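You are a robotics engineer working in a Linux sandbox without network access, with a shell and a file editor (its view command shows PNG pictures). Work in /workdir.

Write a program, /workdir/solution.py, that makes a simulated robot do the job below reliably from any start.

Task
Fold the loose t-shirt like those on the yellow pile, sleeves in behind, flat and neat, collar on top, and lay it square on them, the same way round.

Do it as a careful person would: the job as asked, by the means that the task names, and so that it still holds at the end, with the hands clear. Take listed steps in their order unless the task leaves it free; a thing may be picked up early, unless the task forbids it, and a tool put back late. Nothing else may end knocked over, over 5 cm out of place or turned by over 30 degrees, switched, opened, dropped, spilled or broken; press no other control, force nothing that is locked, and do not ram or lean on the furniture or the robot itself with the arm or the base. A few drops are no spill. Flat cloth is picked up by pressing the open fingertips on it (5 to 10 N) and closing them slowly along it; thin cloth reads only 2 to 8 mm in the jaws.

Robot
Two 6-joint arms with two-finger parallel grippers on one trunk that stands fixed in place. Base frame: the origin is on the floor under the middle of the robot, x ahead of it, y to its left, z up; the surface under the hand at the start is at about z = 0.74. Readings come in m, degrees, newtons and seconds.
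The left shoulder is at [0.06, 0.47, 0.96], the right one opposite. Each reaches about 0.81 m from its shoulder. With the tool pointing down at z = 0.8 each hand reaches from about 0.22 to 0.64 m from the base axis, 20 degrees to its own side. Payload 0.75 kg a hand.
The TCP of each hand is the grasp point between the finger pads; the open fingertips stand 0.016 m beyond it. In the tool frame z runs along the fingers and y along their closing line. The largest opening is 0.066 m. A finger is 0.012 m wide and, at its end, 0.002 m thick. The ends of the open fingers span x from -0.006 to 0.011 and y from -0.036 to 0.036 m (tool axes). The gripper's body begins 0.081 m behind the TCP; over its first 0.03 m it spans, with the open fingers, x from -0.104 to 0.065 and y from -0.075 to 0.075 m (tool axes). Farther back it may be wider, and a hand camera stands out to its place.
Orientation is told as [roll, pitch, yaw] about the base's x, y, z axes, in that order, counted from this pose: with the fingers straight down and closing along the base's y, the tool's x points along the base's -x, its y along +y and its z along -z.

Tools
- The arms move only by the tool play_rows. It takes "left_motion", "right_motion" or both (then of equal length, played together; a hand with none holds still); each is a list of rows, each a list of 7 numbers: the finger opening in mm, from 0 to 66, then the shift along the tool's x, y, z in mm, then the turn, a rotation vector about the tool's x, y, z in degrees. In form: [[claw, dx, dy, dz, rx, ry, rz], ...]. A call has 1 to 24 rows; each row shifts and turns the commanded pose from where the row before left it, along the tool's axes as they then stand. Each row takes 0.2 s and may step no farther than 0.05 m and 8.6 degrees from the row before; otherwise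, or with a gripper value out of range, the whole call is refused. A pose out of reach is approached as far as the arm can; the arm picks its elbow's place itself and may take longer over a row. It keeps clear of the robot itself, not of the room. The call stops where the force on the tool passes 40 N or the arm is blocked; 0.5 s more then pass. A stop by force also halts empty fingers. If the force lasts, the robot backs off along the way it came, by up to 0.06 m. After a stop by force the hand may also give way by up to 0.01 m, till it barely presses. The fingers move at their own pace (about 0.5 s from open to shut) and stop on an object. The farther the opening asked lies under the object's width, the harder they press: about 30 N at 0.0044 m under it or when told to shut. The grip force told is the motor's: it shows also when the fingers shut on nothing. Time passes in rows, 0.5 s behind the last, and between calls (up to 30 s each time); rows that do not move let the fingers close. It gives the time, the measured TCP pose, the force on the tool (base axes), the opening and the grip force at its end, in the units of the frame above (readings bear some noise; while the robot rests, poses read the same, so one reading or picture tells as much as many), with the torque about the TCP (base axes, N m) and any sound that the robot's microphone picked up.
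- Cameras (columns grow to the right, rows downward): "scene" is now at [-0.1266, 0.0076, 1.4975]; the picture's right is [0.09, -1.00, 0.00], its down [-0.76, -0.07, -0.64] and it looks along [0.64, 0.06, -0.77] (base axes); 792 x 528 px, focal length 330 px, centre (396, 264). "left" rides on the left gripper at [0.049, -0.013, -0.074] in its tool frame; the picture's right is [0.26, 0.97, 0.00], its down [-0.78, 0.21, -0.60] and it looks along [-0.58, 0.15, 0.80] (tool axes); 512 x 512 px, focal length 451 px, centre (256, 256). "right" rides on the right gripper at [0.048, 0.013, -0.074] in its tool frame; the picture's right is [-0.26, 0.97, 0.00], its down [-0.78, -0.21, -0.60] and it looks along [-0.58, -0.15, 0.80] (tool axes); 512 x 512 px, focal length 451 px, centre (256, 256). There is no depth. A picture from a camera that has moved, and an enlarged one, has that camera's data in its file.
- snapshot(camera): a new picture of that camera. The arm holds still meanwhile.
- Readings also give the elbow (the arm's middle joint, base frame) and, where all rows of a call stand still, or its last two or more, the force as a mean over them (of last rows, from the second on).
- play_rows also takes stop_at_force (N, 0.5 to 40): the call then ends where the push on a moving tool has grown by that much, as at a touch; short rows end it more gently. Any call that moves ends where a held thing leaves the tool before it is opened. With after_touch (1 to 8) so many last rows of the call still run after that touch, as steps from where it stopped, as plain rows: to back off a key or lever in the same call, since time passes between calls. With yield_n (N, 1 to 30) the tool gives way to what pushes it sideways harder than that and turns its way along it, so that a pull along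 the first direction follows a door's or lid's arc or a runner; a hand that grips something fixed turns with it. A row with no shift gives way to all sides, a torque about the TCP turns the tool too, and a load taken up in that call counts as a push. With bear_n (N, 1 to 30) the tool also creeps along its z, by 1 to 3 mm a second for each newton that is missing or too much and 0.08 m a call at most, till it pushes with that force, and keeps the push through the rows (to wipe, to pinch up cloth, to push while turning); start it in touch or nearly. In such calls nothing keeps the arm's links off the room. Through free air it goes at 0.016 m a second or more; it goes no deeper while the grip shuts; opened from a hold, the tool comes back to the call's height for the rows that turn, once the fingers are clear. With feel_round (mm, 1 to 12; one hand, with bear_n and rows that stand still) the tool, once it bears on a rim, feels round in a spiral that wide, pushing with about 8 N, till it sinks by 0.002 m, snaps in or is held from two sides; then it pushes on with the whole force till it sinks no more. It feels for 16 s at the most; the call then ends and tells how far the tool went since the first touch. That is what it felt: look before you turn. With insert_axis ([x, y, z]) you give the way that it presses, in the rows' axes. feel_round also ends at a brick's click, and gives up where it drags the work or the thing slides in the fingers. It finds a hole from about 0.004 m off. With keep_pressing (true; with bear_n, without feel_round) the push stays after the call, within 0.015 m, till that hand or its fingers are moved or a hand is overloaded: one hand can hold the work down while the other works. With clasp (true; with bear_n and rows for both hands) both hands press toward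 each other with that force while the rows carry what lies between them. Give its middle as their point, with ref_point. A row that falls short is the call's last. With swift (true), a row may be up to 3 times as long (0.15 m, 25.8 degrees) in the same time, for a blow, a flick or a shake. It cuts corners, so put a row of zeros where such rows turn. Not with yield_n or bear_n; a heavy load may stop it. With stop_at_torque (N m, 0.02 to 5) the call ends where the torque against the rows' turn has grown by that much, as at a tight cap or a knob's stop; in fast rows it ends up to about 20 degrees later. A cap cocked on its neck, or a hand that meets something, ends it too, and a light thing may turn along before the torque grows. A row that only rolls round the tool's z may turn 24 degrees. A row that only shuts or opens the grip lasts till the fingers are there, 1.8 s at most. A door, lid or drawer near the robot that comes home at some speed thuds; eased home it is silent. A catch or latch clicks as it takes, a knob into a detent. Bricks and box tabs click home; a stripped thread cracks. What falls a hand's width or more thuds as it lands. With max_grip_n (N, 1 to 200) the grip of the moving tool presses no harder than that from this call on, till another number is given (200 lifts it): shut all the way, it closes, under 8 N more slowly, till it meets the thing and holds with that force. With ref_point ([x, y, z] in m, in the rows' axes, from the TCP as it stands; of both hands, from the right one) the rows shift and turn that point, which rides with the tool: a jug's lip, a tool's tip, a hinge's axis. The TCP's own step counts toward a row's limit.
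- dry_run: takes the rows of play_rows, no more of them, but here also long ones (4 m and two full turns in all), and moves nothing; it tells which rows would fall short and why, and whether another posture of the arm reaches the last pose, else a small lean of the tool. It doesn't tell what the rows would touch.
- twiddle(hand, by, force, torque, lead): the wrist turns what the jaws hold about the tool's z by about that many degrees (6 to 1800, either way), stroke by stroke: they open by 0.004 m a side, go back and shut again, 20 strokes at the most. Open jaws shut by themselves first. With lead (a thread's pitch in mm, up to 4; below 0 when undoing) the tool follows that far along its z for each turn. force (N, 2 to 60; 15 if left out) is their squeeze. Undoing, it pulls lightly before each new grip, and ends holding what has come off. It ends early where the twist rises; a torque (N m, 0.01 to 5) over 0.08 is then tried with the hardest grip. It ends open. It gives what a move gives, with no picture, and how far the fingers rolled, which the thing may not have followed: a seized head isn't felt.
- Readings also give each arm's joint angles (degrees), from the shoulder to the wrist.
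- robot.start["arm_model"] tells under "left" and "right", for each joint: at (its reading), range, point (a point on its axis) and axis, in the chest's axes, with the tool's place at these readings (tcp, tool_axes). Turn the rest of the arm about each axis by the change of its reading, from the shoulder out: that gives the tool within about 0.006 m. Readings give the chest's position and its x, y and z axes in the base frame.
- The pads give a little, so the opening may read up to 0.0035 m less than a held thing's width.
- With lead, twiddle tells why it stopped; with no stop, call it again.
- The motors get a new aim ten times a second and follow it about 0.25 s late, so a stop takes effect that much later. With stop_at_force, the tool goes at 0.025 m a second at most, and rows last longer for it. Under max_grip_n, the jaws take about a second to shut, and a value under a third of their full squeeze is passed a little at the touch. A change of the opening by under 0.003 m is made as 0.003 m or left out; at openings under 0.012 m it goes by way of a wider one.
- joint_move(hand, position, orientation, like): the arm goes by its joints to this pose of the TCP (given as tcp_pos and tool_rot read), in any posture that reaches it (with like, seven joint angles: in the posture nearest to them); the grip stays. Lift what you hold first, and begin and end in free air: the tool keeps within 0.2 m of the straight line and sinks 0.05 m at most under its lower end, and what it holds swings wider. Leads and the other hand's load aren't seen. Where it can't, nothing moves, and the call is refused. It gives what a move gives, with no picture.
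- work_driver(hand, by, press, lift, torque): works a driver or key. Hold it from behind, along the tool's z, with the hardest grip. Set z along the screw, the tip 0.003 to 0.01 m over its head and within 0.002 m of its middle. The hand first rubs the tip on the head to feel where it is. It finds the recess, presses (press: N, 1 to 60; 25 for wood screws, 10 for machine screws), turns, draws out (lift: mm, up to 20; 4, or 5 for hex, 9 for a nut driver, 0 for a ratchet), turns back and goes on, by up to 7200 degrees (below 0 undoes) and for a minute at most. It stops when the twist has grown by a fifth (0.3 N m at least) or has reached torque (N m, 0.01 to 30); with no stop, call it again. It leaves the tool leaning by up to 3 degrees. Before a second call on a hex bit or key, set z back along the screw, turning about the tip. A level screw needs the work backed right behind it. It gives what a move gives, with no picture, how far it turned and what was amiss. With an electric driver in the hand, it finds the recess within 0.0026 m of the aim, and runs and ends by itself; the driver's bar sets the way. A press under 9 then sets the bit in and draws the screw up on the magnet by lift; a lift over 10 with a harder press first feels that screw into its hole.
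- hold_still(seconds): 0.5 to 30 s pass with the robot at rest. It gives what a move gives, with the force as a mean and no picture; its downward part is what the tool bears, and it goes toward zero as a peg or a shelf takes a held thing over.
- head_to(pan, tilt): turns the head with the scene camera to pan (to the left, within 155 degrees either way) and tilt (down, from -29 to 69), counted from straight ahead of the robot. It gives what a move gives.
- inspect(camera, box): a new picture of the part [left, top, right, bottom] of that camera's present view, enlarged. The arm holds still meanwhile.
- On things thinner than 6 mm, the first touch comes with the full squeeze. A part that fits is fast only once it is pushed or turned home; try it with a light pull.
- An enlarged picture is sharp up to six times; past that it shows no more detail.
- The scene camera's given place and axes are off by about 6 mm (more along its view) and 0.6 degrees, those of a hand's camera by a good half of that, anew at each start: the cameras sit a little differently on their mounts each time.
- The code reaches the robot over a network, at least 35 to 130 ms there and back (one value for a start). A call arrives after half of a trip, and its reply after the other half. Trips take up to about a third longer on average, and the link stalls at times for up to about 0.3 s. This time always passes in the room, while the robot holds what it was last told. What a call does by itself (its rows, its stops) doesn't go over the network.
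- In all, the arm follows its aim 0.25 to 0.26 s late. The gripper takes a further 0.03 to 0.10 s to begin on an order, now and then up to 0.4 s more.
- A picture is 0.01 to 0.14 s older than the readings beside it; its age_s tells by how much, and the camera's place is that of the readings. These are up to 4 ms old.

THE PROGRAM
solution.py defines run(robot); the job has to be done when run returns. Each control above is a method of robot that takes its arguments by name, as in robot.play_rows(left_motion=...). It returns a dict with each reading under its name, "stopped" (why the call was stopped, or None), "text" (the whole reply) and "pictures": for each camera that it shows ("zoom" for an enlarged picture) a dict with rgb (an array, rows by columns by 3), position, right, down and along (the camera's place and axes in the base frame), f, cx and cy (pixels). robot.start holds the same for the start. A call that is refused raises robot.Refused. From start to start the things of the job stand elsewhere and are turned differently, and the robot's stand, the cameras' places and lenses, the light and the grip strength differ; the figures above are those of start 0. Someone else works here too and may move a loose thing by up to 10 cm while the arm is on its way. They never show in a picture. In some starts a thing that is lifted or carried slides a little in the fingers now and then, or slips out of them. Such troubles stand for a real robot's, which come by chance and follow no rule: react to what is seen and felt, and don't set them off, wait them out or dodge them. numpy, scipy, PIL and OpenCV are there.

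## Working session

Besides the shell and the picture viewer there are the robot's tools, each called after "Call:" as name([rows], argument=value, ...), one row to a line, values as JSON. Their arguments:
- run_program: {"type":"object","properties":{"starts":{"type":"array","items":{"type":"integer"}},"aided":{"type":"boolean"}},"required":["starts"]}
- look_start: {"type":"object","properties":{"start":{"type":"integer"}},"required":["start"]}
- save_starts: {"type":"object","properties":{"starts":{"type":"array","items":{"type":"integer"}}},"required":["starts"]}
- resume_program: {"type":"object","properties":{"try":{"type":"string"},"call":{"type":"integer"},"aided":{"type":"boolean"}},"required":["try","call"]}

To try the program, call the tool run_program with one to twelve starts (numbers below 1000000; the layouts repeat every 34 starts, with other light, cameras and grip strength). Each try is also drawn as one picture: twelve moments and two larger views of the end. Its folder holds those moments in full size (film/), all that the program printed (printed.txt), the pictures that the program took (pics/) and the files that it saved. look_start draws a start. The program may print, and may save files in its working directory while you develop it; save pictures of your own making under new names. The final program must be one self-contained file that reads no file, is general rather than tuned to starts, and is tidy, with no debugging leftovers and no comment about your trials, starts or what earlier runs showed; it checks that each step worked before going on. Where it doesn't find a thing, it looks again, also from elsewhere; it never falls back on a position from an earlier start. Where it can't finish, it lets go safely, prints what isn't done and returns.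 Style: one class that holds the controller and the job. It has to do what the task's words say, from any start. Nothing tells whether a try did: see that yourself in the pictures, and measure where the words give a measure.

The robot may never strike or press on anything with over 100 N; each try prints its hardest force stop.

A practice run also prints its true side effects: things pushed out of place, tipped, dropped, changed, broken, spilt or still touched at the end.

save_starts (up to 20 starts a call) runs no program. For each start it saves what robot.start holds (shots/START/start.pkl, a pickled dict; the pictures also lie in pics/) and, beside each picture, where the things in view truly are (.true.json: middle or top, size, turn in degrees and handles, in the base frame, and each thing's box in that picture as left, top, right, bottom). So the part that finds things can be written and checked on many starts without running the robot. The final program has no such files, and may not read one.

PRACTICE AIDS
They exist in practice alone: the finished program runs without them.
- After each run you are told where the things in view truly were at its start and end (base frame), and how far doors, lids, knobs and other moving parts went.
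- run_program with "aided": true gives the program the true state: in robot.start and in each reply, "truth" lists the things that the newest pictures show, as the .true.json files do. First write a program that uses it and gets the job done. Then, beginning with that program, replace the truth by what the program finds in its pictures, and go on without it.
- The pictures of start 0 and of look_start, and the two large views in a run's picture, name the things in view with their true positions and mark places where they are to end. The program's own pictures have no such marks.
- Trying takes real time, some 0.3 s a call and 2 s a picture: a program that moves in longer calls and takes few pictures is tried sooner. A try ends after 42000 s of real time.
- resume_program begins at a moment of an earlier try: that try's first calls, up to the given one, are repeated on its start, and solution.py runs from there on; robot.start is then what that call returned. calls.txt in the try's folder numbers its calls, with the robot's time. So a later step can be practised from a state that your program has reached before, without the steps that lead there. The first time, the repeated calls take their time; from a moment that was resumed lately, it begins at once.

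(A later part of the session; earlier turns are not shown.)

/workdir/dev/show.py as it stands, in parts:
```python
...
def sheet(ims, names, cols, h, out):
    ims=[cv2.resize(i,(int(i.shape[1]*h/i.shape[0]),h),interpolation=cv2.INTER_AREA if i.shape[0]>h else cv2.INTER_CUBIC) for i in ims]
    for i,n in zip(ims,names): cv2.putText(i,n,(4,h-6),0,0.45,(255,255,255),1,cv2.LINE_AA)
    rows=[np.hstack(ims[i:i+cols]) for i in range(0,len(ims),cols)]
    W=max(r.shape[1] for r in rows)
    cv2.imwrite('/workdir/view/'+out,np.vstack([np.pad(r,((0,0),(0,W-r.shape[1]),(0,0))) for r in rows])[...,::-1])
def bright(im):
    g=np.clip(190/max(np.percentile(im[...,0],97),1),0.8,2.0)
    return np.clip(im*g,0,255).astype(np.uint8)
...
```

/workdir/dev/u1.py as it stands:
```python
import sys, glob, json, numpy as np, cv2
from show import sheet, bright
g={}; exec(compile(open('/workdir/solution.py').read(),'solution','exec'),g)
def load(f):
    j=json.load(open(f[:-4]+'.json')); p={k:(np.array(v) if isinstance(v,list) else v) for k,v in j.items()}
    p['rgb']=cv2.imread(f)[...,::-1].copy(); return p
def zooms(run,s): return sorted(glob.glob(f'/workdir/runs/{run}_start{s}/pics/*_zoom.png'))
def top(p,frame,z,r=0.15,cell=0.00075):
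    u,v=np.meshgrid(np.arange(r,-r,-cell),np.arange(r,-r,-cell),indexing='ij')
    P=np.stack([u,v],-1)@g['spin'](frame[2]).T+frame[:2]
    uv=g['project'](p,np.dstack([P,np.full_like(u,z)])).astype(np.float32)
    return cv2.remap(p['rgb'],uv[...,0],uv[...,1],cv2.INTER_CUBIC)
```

```bash
cd /workdir/dev; cat > u11.py <<'E'
from u1 import *
T={32:((.453,.444,4),(.449,.446,3)),33:((.47,.46,17),(.462,.466,14)),107:((.437,.45,-4),(.441,.445,0)),109:((.518,.448,-4),(.507,.447,0)),113:((.479,.504,3),(.479,.504,3)),114:((.494,.503,-1),(.494,.508,1)),115:((.436,.473,4),(.435,.473,1)),116:((.431,.474,7),(.424,.467,2)),118:((.472,.467,17),(.48,.451,13)),121:((.505,.48,17),(.501,.451,22)),125:((.518,.451,-22),(.514,.453,-23)),130:((.387,.435,-2),(.379,.423,-9))}
if __name__=='__main__':
  ims=[];names=[]
  for s,t in T.items():
    F=np.array(t[0],float)
    im=bright(top(load(zooms('022',s)[-1]),F,0.817))
    cv2.rectangle(im,(200-126,200-153),(200+126,200+153),(255,255,255),1)
    ims.append(im); names.append(str(s))
  sheet(ims,names,4,400,'a.png')
E
python3 u11.py; for s in 32 33 107 109 113 114 115 116 118 121 125 130; do echo -n "$s: "; ls ../runs/022_start$s/pics | grep png | sed 's/.*_//; s/.png//' | cut -c1 | tr -d '\n'; echo; cat ../runs/022_start$s/printed.txt; done
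```

```text
32: lrsszlrzzzlrzzzzzzlrzzzzzzzzzlrzzzzzzzzzzzlrzrzzzzzzzzzzzz
33: lrsszlrzzzlrzzzzzzlrzzzzzzzzlrzzzzzzzzzzlrzzzzzzzzzzzz
107: lrsszlrzzzlrzzzzzzzzlrzzzzzzzzlrzzzzzzzzzzzlrzzzzzzzzzzzzzz
109: lrsszlrzzzzzlrzzzzzzlrzzzzzzzzlrzzzzzzzzzlrzzzzzzzzzzzzz
113: lrsszlrzzzlrzzzzzzzzzzlrzzzzzzzlrzzzzzzzzzzzlrzrzzlrzzzzzzzzzzzzzzz
114: lrsszlrzzzlrzzzzzzzzlrzzzzzzzzlrzzzzzzzzzzzzzlrzzzzzzzzzzzzzz
115: lrsszlrzzzlrzzzzzzzzlrzzzzzzzzlrzzzzzzzzzlrzzzzzzzzzzzzzzzz
116: lrsszlrzzzzzlrzzzzzzzlrzzzzzzzzzlrzzzzzzzzzzzlrzzzzzzzzzzzz
118: lrsszlrzzzlrzzzzzzlrzzzzzzzzlrzzzzzzzzzlrzzzzzzzzzzzzzzz
121: lrsszlrzzzlrzzzzzzzzlrzzzzzzzzlrzzzzzzzzzzzlrzzzzzzzzzzzzzzz
Not done: the shirt is not folded and on its pile, as it has not come to lie square there.
125: lrsszlrzzzlrzzzzzzzzlrzzzzzzzzlrzzzzzzzzzlrzzzzzzzzzzzzz
130: lrsszlrzzzlrzzzzzzlrzzzzzzzzlrzzzzzzzzzlrzzzzzzzzzzz
```

View /workdir/view/a.png

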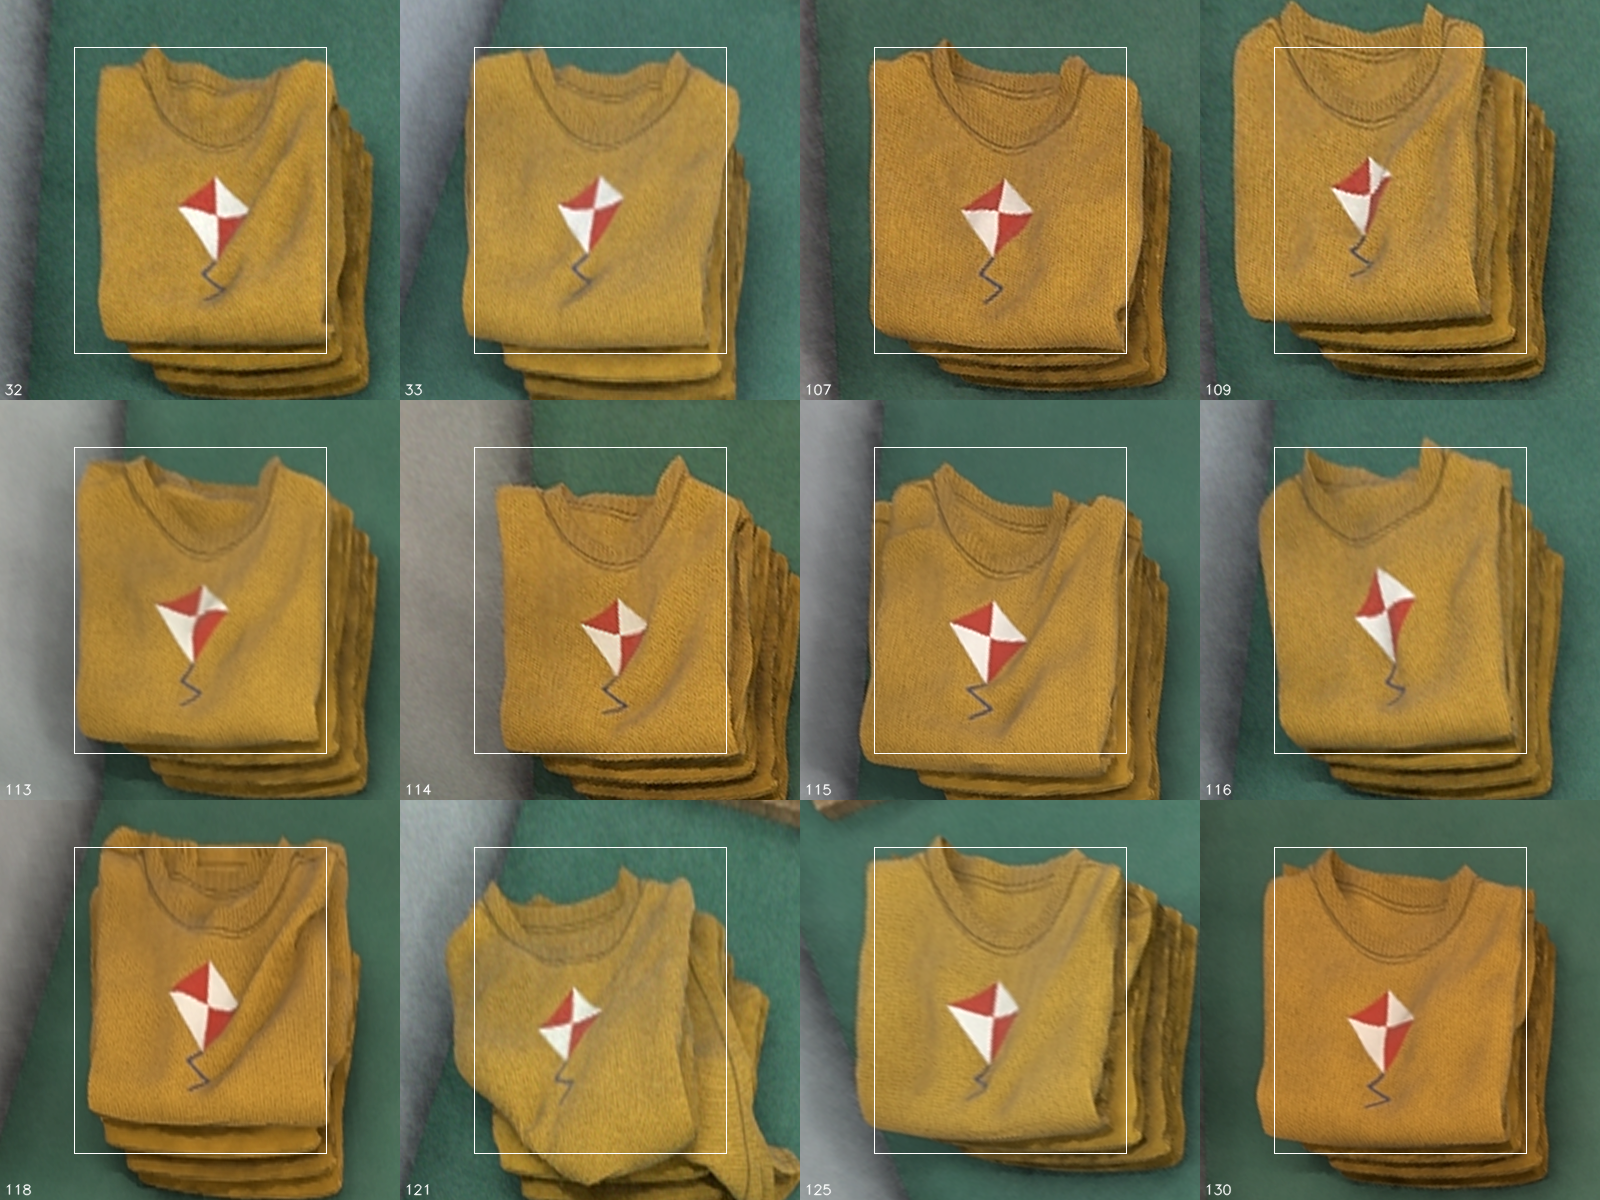

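```bash
cd /workdir; ls runs/022_start118 runs/022_start118/film; ls runs/022_start121/pics | grep png | tr '\n' ' '; echo; grep -n -i "stop" runs/022_start33/calls.txt | head; head -5 runs/022_start33/calls.txt; cat dev/show.py
```

```text
runs/022_start118:
calls.txt
film
film.png
pics
printed.txt
solution.py

runs/022_start118/film:
00_0s.png
01_22s.png
02_44s.png
03_57s.png
04_77s.png
05_99s.png
06_121s.png
07_146s.png
08_177s.png
09_199s.png
10_235s.png
11_261s.png
000_left.png 000_right.png 000_scene.png 003_scene.png 004_zoom.png 006_left.png 007_right.png 008_zoom.png 014_zoom.png 016_zoom.png 017_left.png 018_right.png 024_zoom.png 026_zoom.png 028_zoom.png 032_zoom.png 034_zoom.png 036_zoom.png 040_zoom.png 043_zoom.png 044_left.png 045_right.png 050_zoom.png 052_zoom.png 054_zoom.png 058_zoom.png 060_zoom.png 063_zoom.png 067_zoom.png 070_zoom.png 071_left.png 072_right.png 077_zoom.png 080_zoom.png 084_zoom.png 086_zoom.png 089_zoom.png 094_zoom.png 096_zoom.png 100_zoom.png 102_zoom.png 114_zoom.png 116_zoom.png 117_left.png 118_right.png 123_zoom.png 128_zoom.png 132_zoom.png 135_zoom.png 137_zoom.png 161_zoom.png 163_zoom.png 165_zoom.png 169_zoom.png 171_zoom.png 175_zoom.png 177_zoom.png 180_zoom.png 183_zoom.png 186_zoom.png 
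1 2.4 s play_rows
2 3.8 s head_to
3 3.9 s snapshot
4 3.9 s inspect
5 7.3 s play_rows
"""show.py out cols height mode patterns... ; mode raw|ortho; patterns are globs of pkl files under runs/"""
import sys, glob, pickle, numpy as np, cv2
from geo import ortho
def load(f): return pickle.load(open(f,'rb'))['pic']
def sheet(ims, names, cols, h, out):
    ims=[cv2.resize(i,(int(i.shape[1]*h/i.shape[0]),h),interpolation=cv2.INTER_AREA if i.shape[0]>h else cv2.INTER_CUBIC) for i in ims]
    for i,n in zip(ims,names): cv2.putText(i,n,(4,h-6),0,0.45,(255,255,255),1,cv2.LINE_AA)
    rows=[np.hstack(ims[i:i+cols]) for i in range(0,len(ims),cols)]
    W=max(r.shape[1] for r in rows)
    cv2.imwrite('/workdir/view/'+out,np.vstack([np.pad(r,((0,0),(0,W-r.shape[1]),(0,0))) for r in rows])[...,::-1])
def bright(im):
    g=np.clip(190/max(np.percentile(im[...,0],97),1),0.8,2.0)
    return np.clip(im*g,0,255).astype(np.uint8)
if __name__=='__main__':
    out,cols,h,mode=sys.argv[1],int(sys.argv[2]),int(sys.argv[3]),sys.argv[4]
    files=[f for p in sys.argv[5:] for f in sorted(glob.glob('/workdir/runs/'+p+'.pkl'),key=lambda f:(int(f.split('/')[-2].split('start')[1].split('_')[0]) if 'start' in f.split('/')[-2] else 0,f))]
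    ims=[]
    for f in files:
        p=load(f)
        if mode=='raw': im=p['rgb']
        elif mode=='ortho': im=ortho(p,z=0.748,x=(0.2,0.75),y=(-0.24,0.32))
        elif mode=='strip': im=ortho(p,z=0.75,x=(0.2,0.75),y=(-0.16,0.22))
        elif mode=='pile': im=ortho(p,z=0.81,x=(0.22,0.68),y=(0.24,0.66))
        elif mode=='packet': im=ortho(p,z=0.755,x=(0.2,0.75),y=(-0.15,0.35))
        ims.append(bright(im))
    sheet(ims,[f.split('/')[-2].split('start')[-1]+':'+f.split('/')[-1][:-4] for f in files],cols,h,out)
def tool_of(p,h):
    from lib import rpy2R
    st=pickle.load(open('/workdir/shots/0/start.pkl','rb')); q=st['pictures'][h]
    R=rpy2R(st[h+'_tool_rot']); M=R.T@np.stack([q['right'],q['down'],q['along']],1); o=R.T@(q['position']-st[h+'_tcp_pos'])
    R=np.stack([p['right'],p['down'],p['along']],1)@M.T
    return p['position']-R@o,R
```

View /workdir/runs/022_start118/film.png

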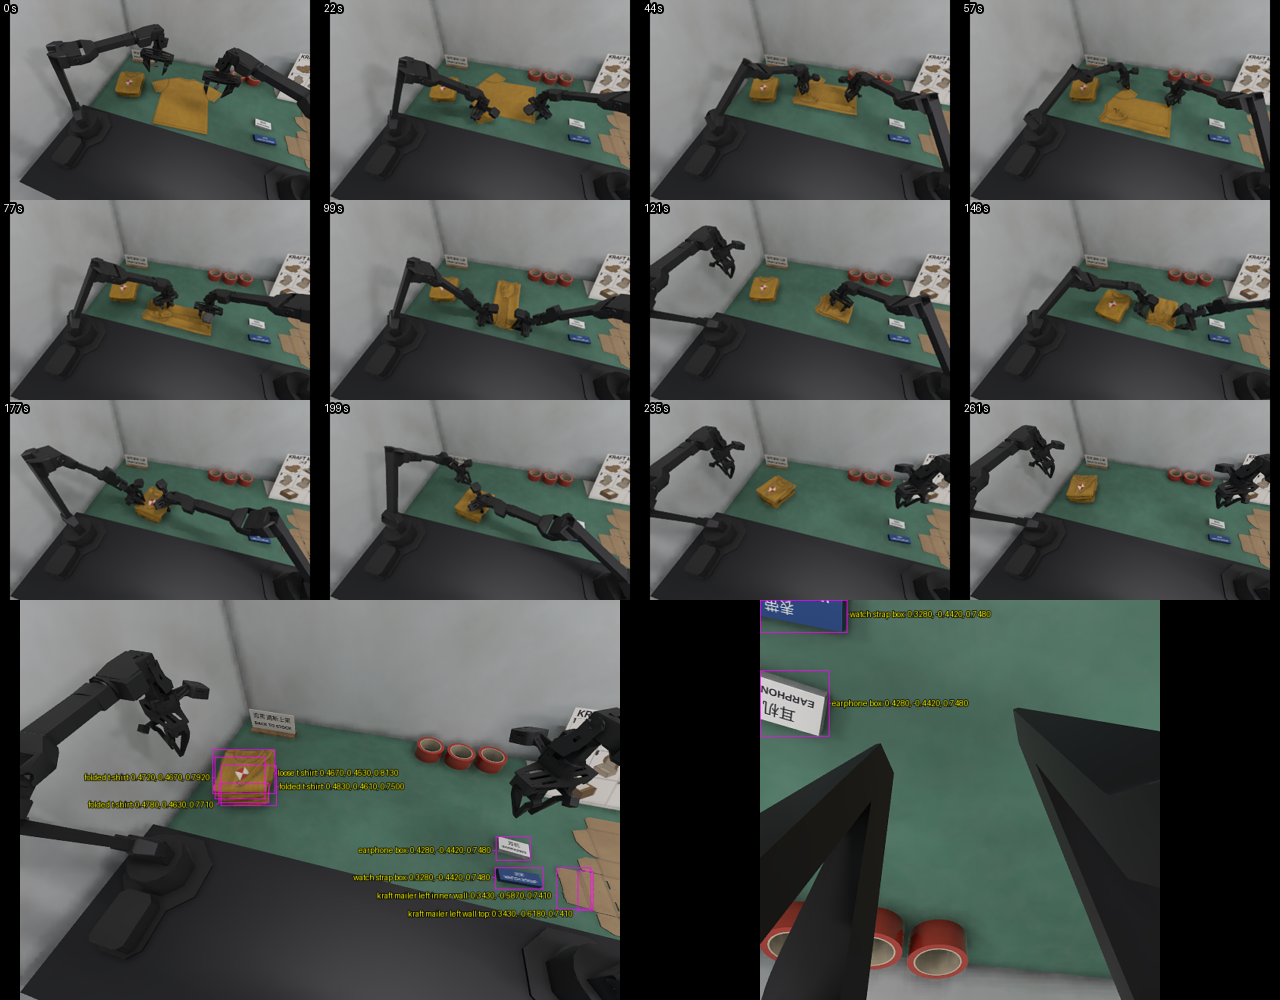

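```bash
cd /workdir/dev; ls ../runs/022_start118/pics | grep png | tr '\n' ' '; cat > u12.py <<'E'
from u1 import *
s=int(sys.argv[1]); ids=sys.argv[2:]
ims=[];names=[]
for i in ids:
    f=glob.glob(f'/workdir/runs/022_start{s}/pics/{int(i):03d}_*.png')[0]
    p=load(f)
    if 'zoom' in f:
        im=top(p,np.array([0.42,0.03,0.]),0.76,0.3,0.001)
    else: im=p['rgb']
    ims.append(bright(im)); names.append(f'{s}:{i}')
sheet(ims,names,4,420,'a.png')
E
python3 u12.py 121 80 84 86 89 102 114 116 117 118 123 128 132
```

```text
000_left.png 000_right.png 000_scene.png 003_scene.png 004_zoom.png 006_left.png 007_right.png 008_zoom.png 013_zoom.png 016_zoom.png 017_left.png 018_right.png 023_zoom.png 027_zoom.png 029_zoom.png 032_zoom.png 036_zoom.png 038_zoom.png 039_left.png 040_right.png 046_zoom.png 048_zoom.png 050_zoom.png 054_zoom.png 056_zoom.png 059_zoom.png 063_zoom.png 065_zoom.png 066_left.png 067_right.png 073_zoom.png 076_zoom.png 079_zoom.png 082_zoom.png 084_zoom.png 090_zoom.png 092_zoom.png 102_zoom.png 105_zoom.png 106_left.png 107_right.png 111_zoom.png 116_zoom.png 120_zoom.png 122_zoom.png 124_zoom.png 147_zoom.png 149_zoom.png 151_zoom.png 155_zoom.png 157_zoom.png 161_zoom.png 163_zoom.png 167_zoom.png 169_zoom.png 172_zoom.png 
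```

View /workdir/view/a.png

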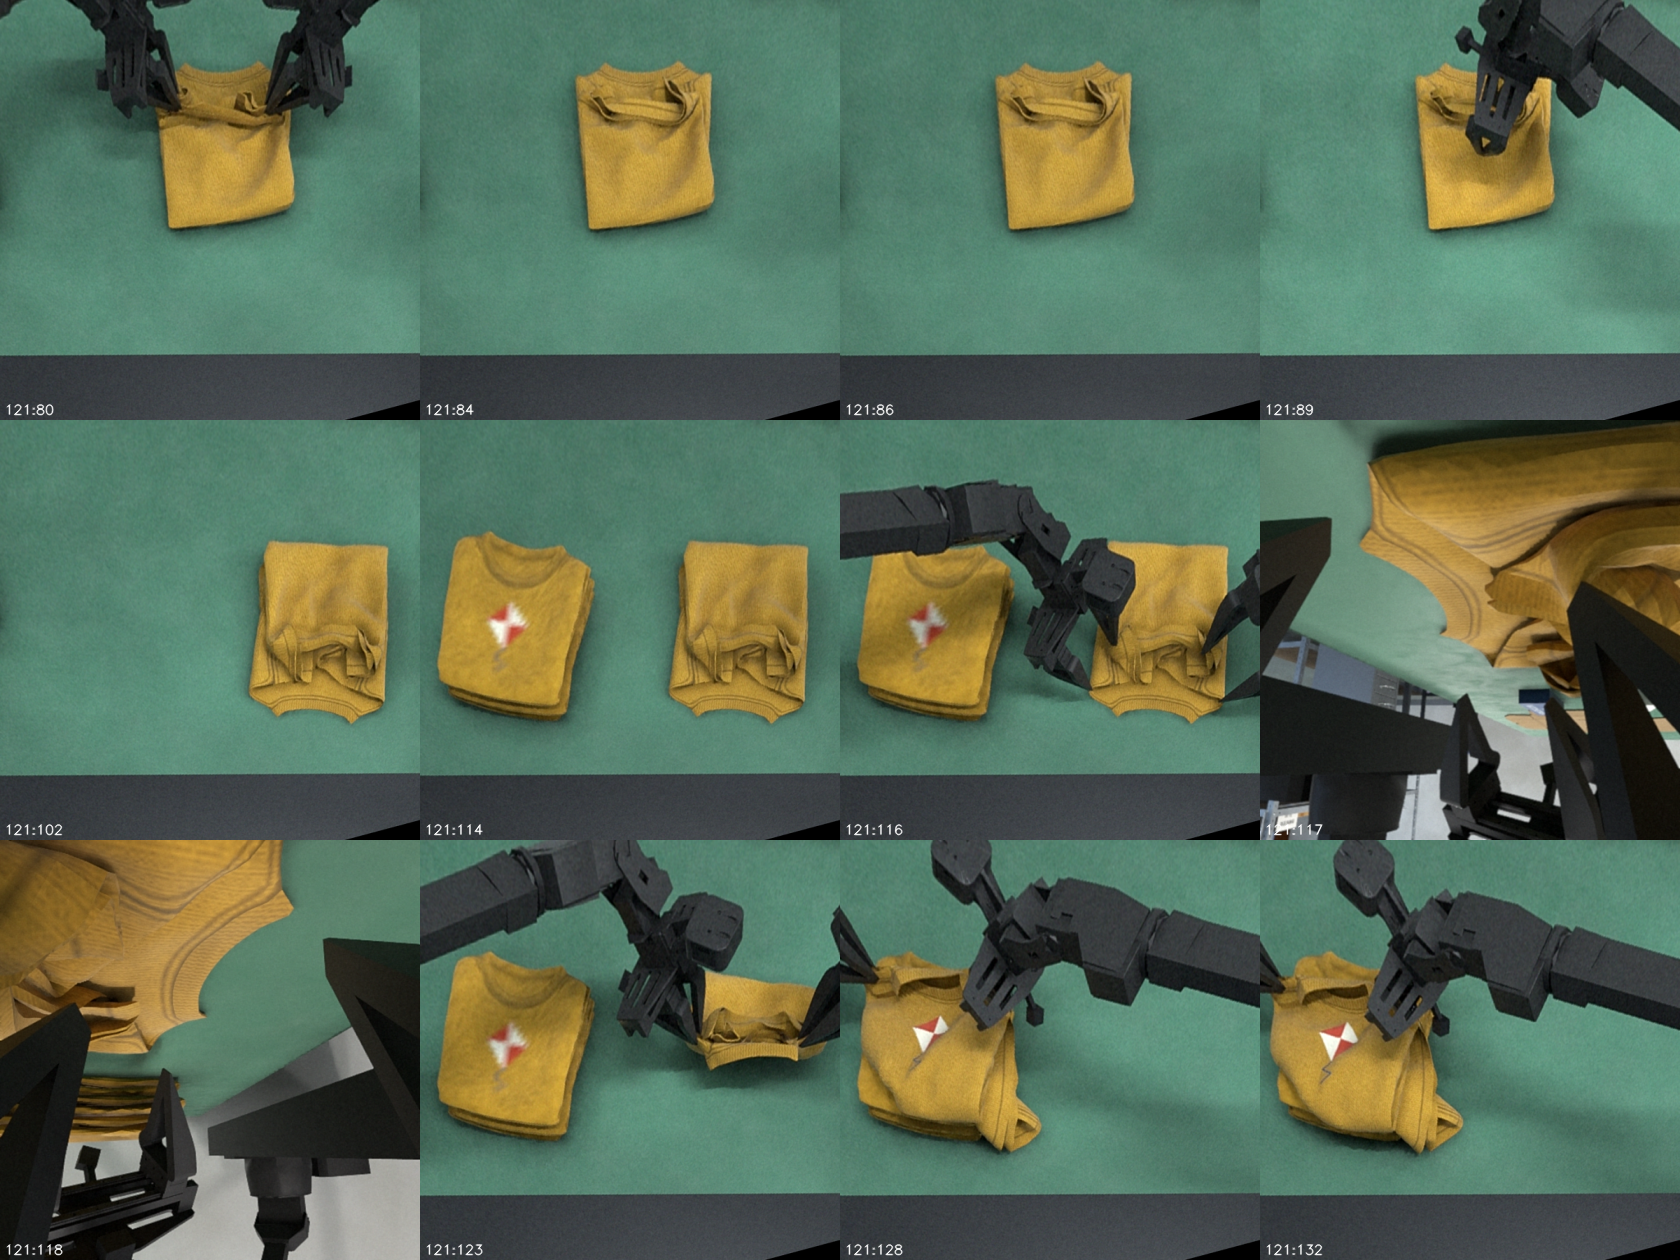

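```bash
cd /workdir; nproc; for s in 32 33 107 109 113 114 115 116 118 121 125 130; do d=runs/022_start$s; echo "$s $(stat -c %y $d/solution.py | cut -c12-19) $(stat -c %y $d/pics/004_zoom.png | cut -c12-19) $(stat -c %y $d/film.png | cut -c12-19) $(stat -c %y $d/calls.txt | cut -c12-19)"; done; for r in $(ls runs | cut -c1-3 | sort -u); do echo "$r n=$(ls -d runs/${r}_* | wc -l) $(stat -c %y runs/${r}_*/calls.txt | cut -c6-19 | sort | sed -n '1p;$p' | tr '\n' ' ')"; done
cd dev; cat > u13.py <<'E'
from u11 import *
ims=[];names=[]
for s in map(int,sys.argv[1:]):
    t=T[s]; Z=zooms('022',s)
    for f,F,z in ((Z[0],t[1],0.800),(Z[-1],t[0],0.816)):
        im=bright(top(load(f),np.array(F,float),z,0.15,0.00075))
        for mm in range(-140,141,20):
            p=int(round(200-mm/0.75))
            cv2.line(im,(0,p),(8,p),(255,255,255),1); cv2.putText(im,str(mm),(10,p+4),0,0.33,(255,255,255)); cv2.line(im,(196,p),(204,p),(0,0,255),1)
            cv2.line(im,(p,0),(p,8),(255,255,255),1)
        ims.append(im); names.append(f'      {s}')
sheet(ims,names,4,400,'a.png')
E
python3 u13.py 118 109 125 113 115 116
```

```text
2
32 17:58:06 00:00:00 00:00:00 00:00:00
33 17:57:39 00:00:00 00:00:00 00:00:00
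107 17:58:03 00:00:00 00:00:00 00:00:00
109 17:58:03 00:00:00 00:00:00 00:00:00
113 17:57:39 00:00:00 00:00:00 00:00:00
114 17:57:39 00:00:00 00:00:00 00:00:00
115 17:58:02 00:00:00 00:00:00 00:00:00
116 17:58:04 00:00:00 00:00:00 00:00:00
118 17:57:37 00:00:00 00:00:00 00:00:00
121 17:58:07 00:00:00 00:00:00 00:00:00
125 17:57:39 00:00:00 00:00:00 00:00:00
130 17:57:39 00:00:00 00:00:00 00:00:00
002 n=1 01-01 00:00:00 01-01 00:00:00 
003 n=4 01-01 00:00:00 01-01 00:00:00 
004 n=6 01-01 00:00:00 01-01 00:00:00 
005 n=10 01-01 00:00:00 01-01 00:00:00 
006 n=12 01-01 00:00:00 01-01 00:00:00 
007 n=12 01-01 00:00:00 01-01 00:00:00 
008 n=12 01-01 00:00:00 01-01 00:00:00 
009 n=12 01-01 00:00:00 01-01 00:00:00 
010 n=12 01-01 00:00:00 01-01 00:00:00 
011 n=12 01-01 00:00:00 01-01 00:00:00 
012 n=12 01-01 00:00:00 01-01 00:00:00 
013 n=12 01-01 00:00:00 01-01 00:00:00 
014 n=12 01-01 00:00:00 01-01 00:00:00 
015 n=12 01-01 00:00:00 01-01 00:00:00 
016 n=12 01-01 00:00:00 01-01 00:00:00 
017 n=12 01-01 00:00:00 01-01 00:00:00 
018 n=12 01-01 00:00:00 01-01 00:00:00 
019 n=12 01-01 00:00:00 01-01 00:00:00 
020 n=12 01-01 00:00:00 01-01 00:00:00 
021 n=12 01-01 00:00:00 01-01 00:00:00 
022 n=12 01-01 00:00:00 01-01 00:00:00 
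```

View /workdir/view/a.png

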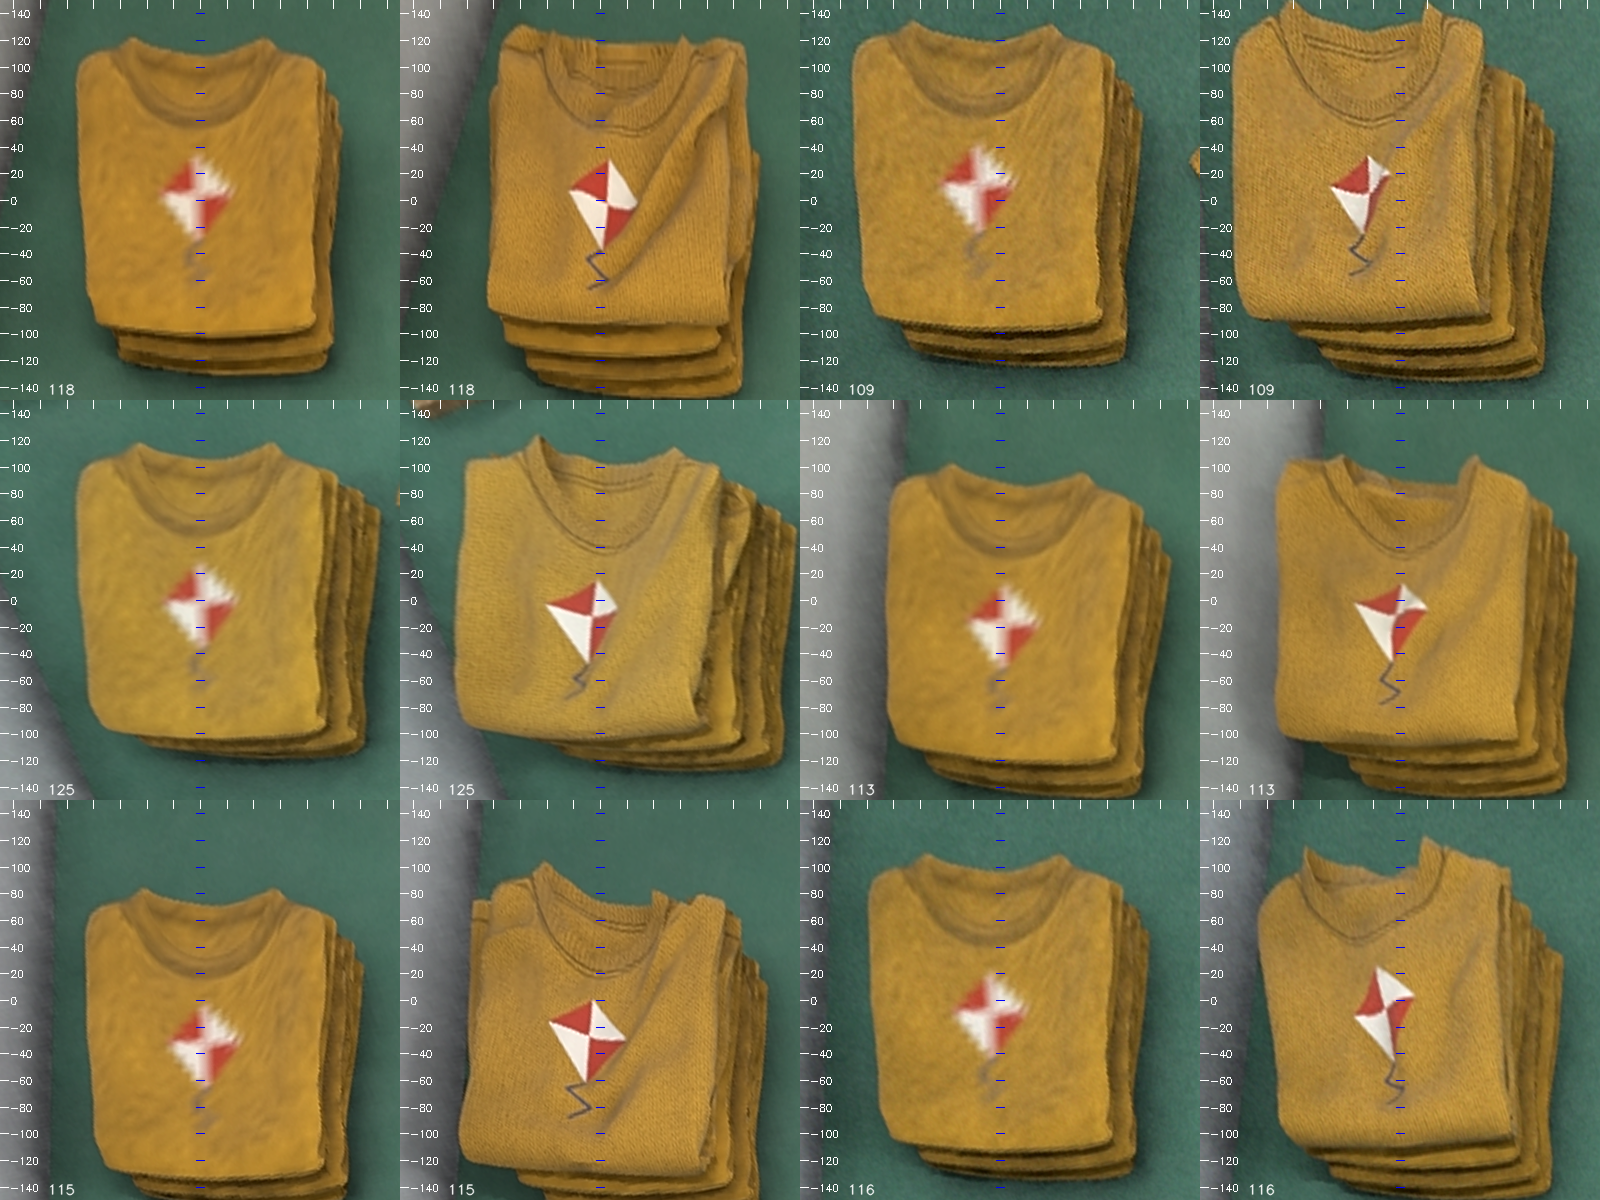

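```bash
cd /workdir; for r in $(ls runs | cut -c1-3 | sort -u); do f=$(ls -d runs/${r}_* | head -1); echo "$r n=$(ls -d runs/${r}_* | wc -l) begin $(stat -c %y runs/${r}_*/solution.py | cut -c6-19 | sort | sed -n '1p;$p' | tr '\n' ' ') end $(stat -c %z runs/${r}_*/calls.txt | cut -c6-19 | sort | sed -n '1p;$p' | tr '\n' ' ') last: $(tail -1 $f/calls.txt)"; done; for s in 32 33 107 109 113 114 115 116 118 121 125 130; do d=runs/022_start$s; echo "$s $(stat -c %z $d/calls.txt | cut -c12-19) $(tail -1 $d/calls.txt)"; done
```

```text
002 n=1 begin 12-29 22:54:25 12-29 22:54:25  end 12-29 23:00:00 12-29 23:00:00  last: 15 18.8 s inspect
003 n=4 begin 12-29 23:17:42 12-29 23:17:44  end 12-29 23:18:34 12-29 23:18:38  last: 33 11.0 s snapshot
004 n=6 begin 12-29 23:21:28 12-29 23:21:30  end 12-29 23:26:53 12-29 23:30:54  last: 26 34.8 s inspect
005 n=10 begin 12-29 23:52:52 12-29 23:53:15  end 12-30 00:12:42 12-30 00:34:43  last: 68 109.1 s snapshot
006 n=12 begin 12-30 01:21:09 12-30 01:21:27  end 12-30 01:24:06 12-30 01:36:46  last: 64 65.9 s play_rows
007 n=12 begin 12-30 02:07:54 12-30 02:08:14  end 12-30 02:31:52 12-30 03:08:11  last: 50 86.7 s play_rows
008 n=12 begin 12-30 03:29:25 12-30 03:29:44  end 12-30 03:56:39 12-30 04:35:18  last: 112 205.5 s play_rows
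009 n=12 begin 12-30 05:46:07 12-30 05:46:25  end 12-30 06:20:39 12-30 07:02:57  last: 111 229.1 s inspect
010 n=12 begin 12-30 07:50:34 12-30 07:50:55  end 12-30 08:04:32 12-30 09:48:59  last: 164 230.7 s play_rows
011 n=12 begin 12-30 10:23:27 12-30 10:23:46  end 12-30 11:17:49 12-30 12:04:37  last: 185 291.2 s play_rows
012 n=12 begin 12-30 12:33:56 12-30 12:34:20  end 12-30 13:28:59 12-30 13:43:06  last: 106 174.6 s play_rows
013 n=12 begin 12-30 14:04:05 12-30 14:04:23  end 12-30 15:16:24 12-30 15:31:07  last: 181 296.4 s play_rows
014 n=12 begin 12-30 17:32:23 12-30 17:33:01  end 12-30 17:44:07 12-30 19:23:35  last: 151 252.3 s play_rows
015 n=12 begin 12-30 20:46:09 12-30 20:46:32  end 12-30 22:03:33 12-30 22:25:25  last: 159 246.2 s play_rows
016 n=12 begin 12-30 22:46:34 12-30 22:46:55  end 12-31 00:14:36 12-31 00:40:29  last: 155 250.2 s play_rows
017 n=12 begin 12-31 00:50:37 12-31 00:50:55  end 12-31 02:28:34 12-31 03:00:35  last: 168 267.9 s play_rows
018 n=12 begin 12-31 03:49:52 12-31 03:50:22  end 12-31 05:41:57 12-31 06:03:51  last: 186 329.3 s play_rows
019 n=12 begin 12-31 06:21:53 12-31 06:22:12  end 12-31 07:11:45 12-31 08:37:57  last: 159 245.4 s play_rows
020 n=12 begin 12-31 13:32:41 12-31 13:33:05  end 12-31 15:13:32 12-31 15:34:45  last: 153 299.4 s play_rows
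021 n=12 begin 12-31 15:45:42 12-31 15:46:11  end 12-31 17:22:26 12-31 17:43:57  last: 183 276.6 s play_rows
022 n=12 begin 12-31 17:57:37 12-31 17:58:07  end 12-31 20:04:18 12-31 20:17:59  last: 152 264.8 s play_rows
32 20:10:14 150 276.7 s play_rows
33 20:13:14 138 277.1 s play_rows
107 20:08:20 152 264.8 s play_rows
109 20:10:03 147 270.5 s play_rows
113 20:17:59 168 314.6 s play_rows
114 20:09:40 155 282.3 s play_rows
115 20:15:03 151 277.8 s play_rows
116 20:05:33 151 273.9 s play_rows
118 20:04:18 145 261.3 s play_rows
121 20:09:27 157 270.6 s play_rows
125 20:04:53 143 256.6 s play_rows
130 20:13:57 136 272.4 s play_rows
```

```bash
cd /workdir/dev; cat > u14.py <<'E'
from u1 import *
ims=[];names=[]
for s,ids in ((118,(92,102,147,155,163,172)),):
  for i in ids:
    p=load(glob.glob(f'/workdir/runs/022_start{s}/pics/{i:03d}_*.png')[0])
    o=g['outlines'](p)
    o=min(o[:2],key=lambda c:g['centroid'](c)[1])
    uv=g['project'](p,np.c_[o,np.full(len(o),0.741)])
    c=(uv.min(0)+uv.max(0))/2; r=int(np.ptp(uv,axis=0).max()/2+18)
    im=cv2.getRectSubPix(p['rgb'],(2*r,2*r),tuple(map(float,c)))
    ims.append(bright(im)); names.append(f'{s}:{i}')
sheet(ims,names,3,520,'a.png')
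E
python3 u14.py
```

```text
(no output)
```

View /workdir/view/a.png

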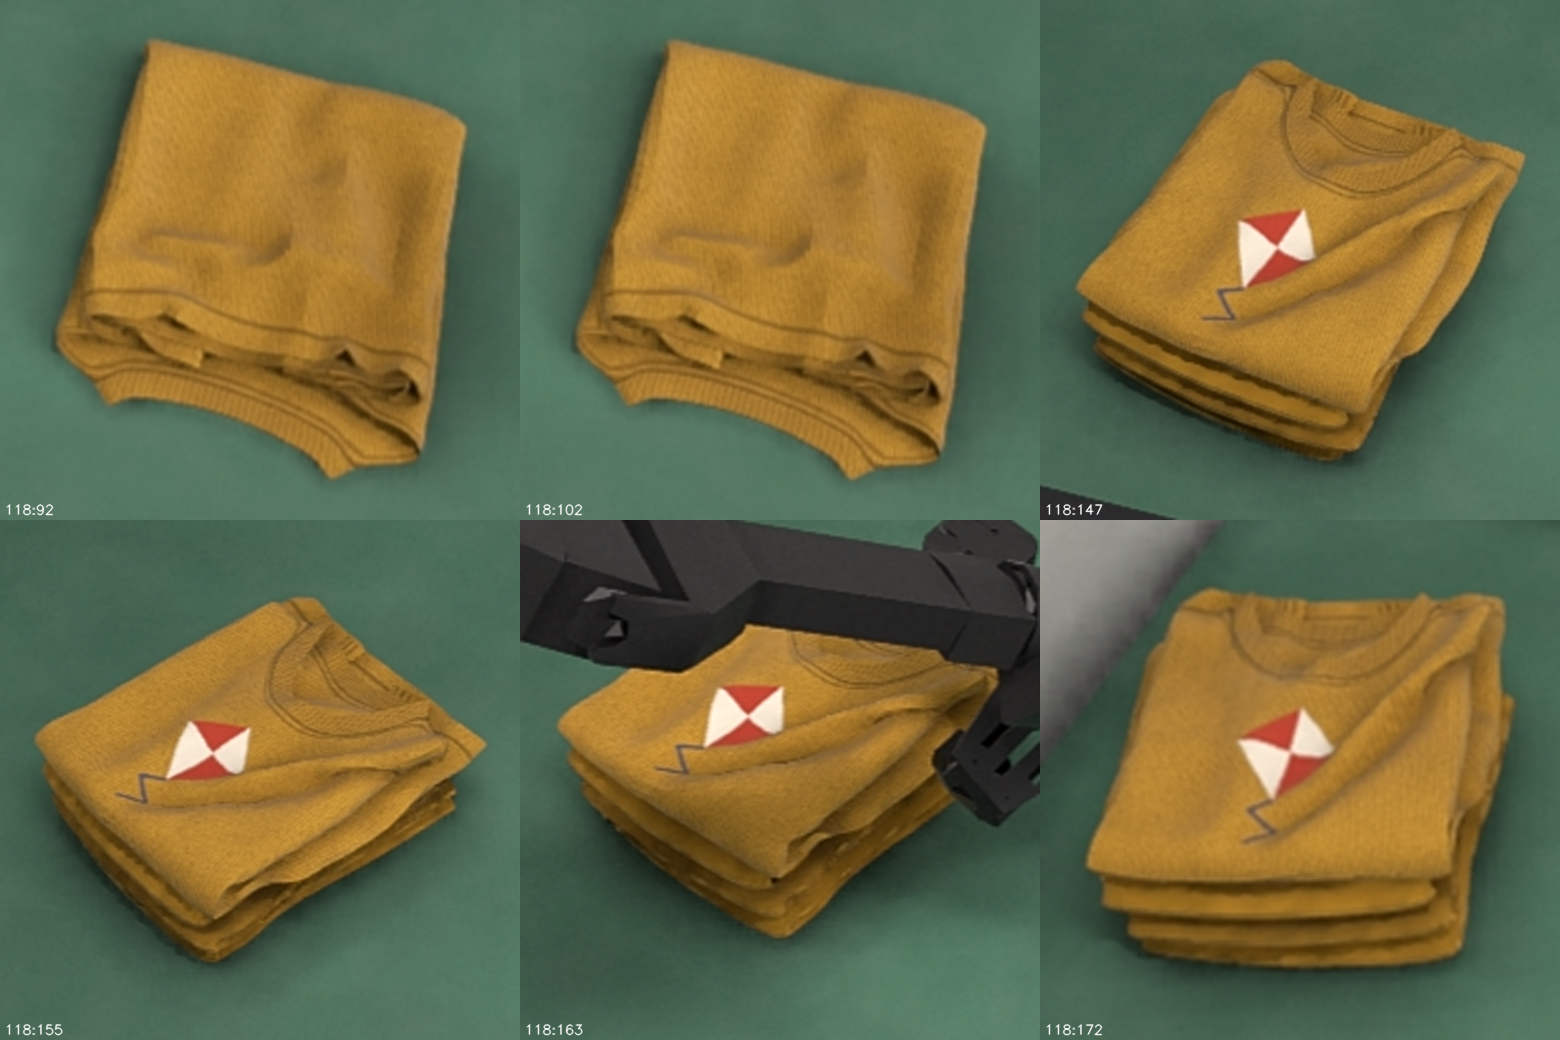

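```bash
cd /workdir; diff dev/solution20.py solution.py; md5sum dev/solution20.py runs/020_start*/solution.py | cut -c1-32 | sort | uniq -c; grep -rIl -i -e "04:30" -e "deadline" --include='*.txt' --include='*.md' --include='*.py' . | head; for d in runs/020_start*; do echo -n "$(basename $d) $(wc -c < $d/printed.txt); "; done
```

```text
19a20,27
> class Unfinished(Exception):
>     """The job cannot be finished."""
> 
> 
> class Setback(Exception):
>     """A step went wrong, but may be tried again."""
> 
> 
267a276,277
>     if len(a) < 5 or np.ptp(a) == 0:
>         raise Setback("the shirt has no straight edge where it should")
363,370d372
< class Unfinished(Exception):
<     """The job cannot be finished."""
< 
< 
< class Setback(Exception):
<     """A step went wrong, but may be tried again."""
< 
< 
838c840
<         last, skew = collar - 0.087, 0.005
---
>         last, skew = collar - 0.092, 0.005
844c846
<             excess = 0.0 if seen is None else collar - seen[0] - 0.522 * self.shirt["length"]
---
>             excess = 0.0 if seen is None else collar - seen[0] - 0.53 * self.shirt["length"]
919c921
<             short = -self.size[0] / 2 - np.array([0.011, 0.007]) - np.polyval(fold, [0.065, -0.065])
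---
>             short = -self.size[0] / 2 - np.array([0.003, -0.001]) - np.polyval(fold, [0.065, -0.065])
925c927
<         lead, aside = np.array([0.0, 0.011]), 0.006
---
>         lead, aside = np.array([0.008, 0.019]), 0.006
     13 e8cb5f545096230fdb2f0bbbc7f15d45
020_start20 0; 020_start21 0; 020_start22 0; 020_start23 0; 020_start24 0; 020_start25 0; 020_start26 0; 020_start27 0; 020_start28 0; 020_start29 0; 020_start30 0; 020_start31 0; 
```

```bash
cd /workdir/dev; python3 u2.py
```

```text
20 [[-17, 2], [81, 11], [74, -44], [86, -5]] pile moved 8 2.0
21 [[-15, 0], [80, 37], [78, -78], [94, -3]] pile moved 2 1.0
22 [[-15, 8], [88, 26], [80, -21], [80, -3]] pile moved 8 2.0
23 [[-20, 2], [73, 29], [68, -29], [80, 0]] pile moved 1 -1.0
24 [[-12, 8], [81, 16], [87, -16], [88, 3]] pile moved 14 -3.0
25 [[-16, 3], [82, 35], [82, -35], [81, 14]] pile moved 4 -1.0
26 [[-13, 4], [83, 17], [82, -6], [90, 5]] pile moved 11 5.0
27 [[-14, -6], [83, 25], [90, -38], [84, 0]] pile moved 15 0.0
28 [[-25, -5], [73, 10], [77, -33], [73, -10]] pile moved 10 -5.0
29 [[-14, -4], [82, 14], [87, -47], [93, 2]] pile moved 6 4.0
30 [[-15, 7], [85, 33], [79, -24], [83, -12]] pile moved 10 6.0
31 [[-17, 0], [78, 25], [85, -49], [87, -1]] pile moved 12 6.0
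```

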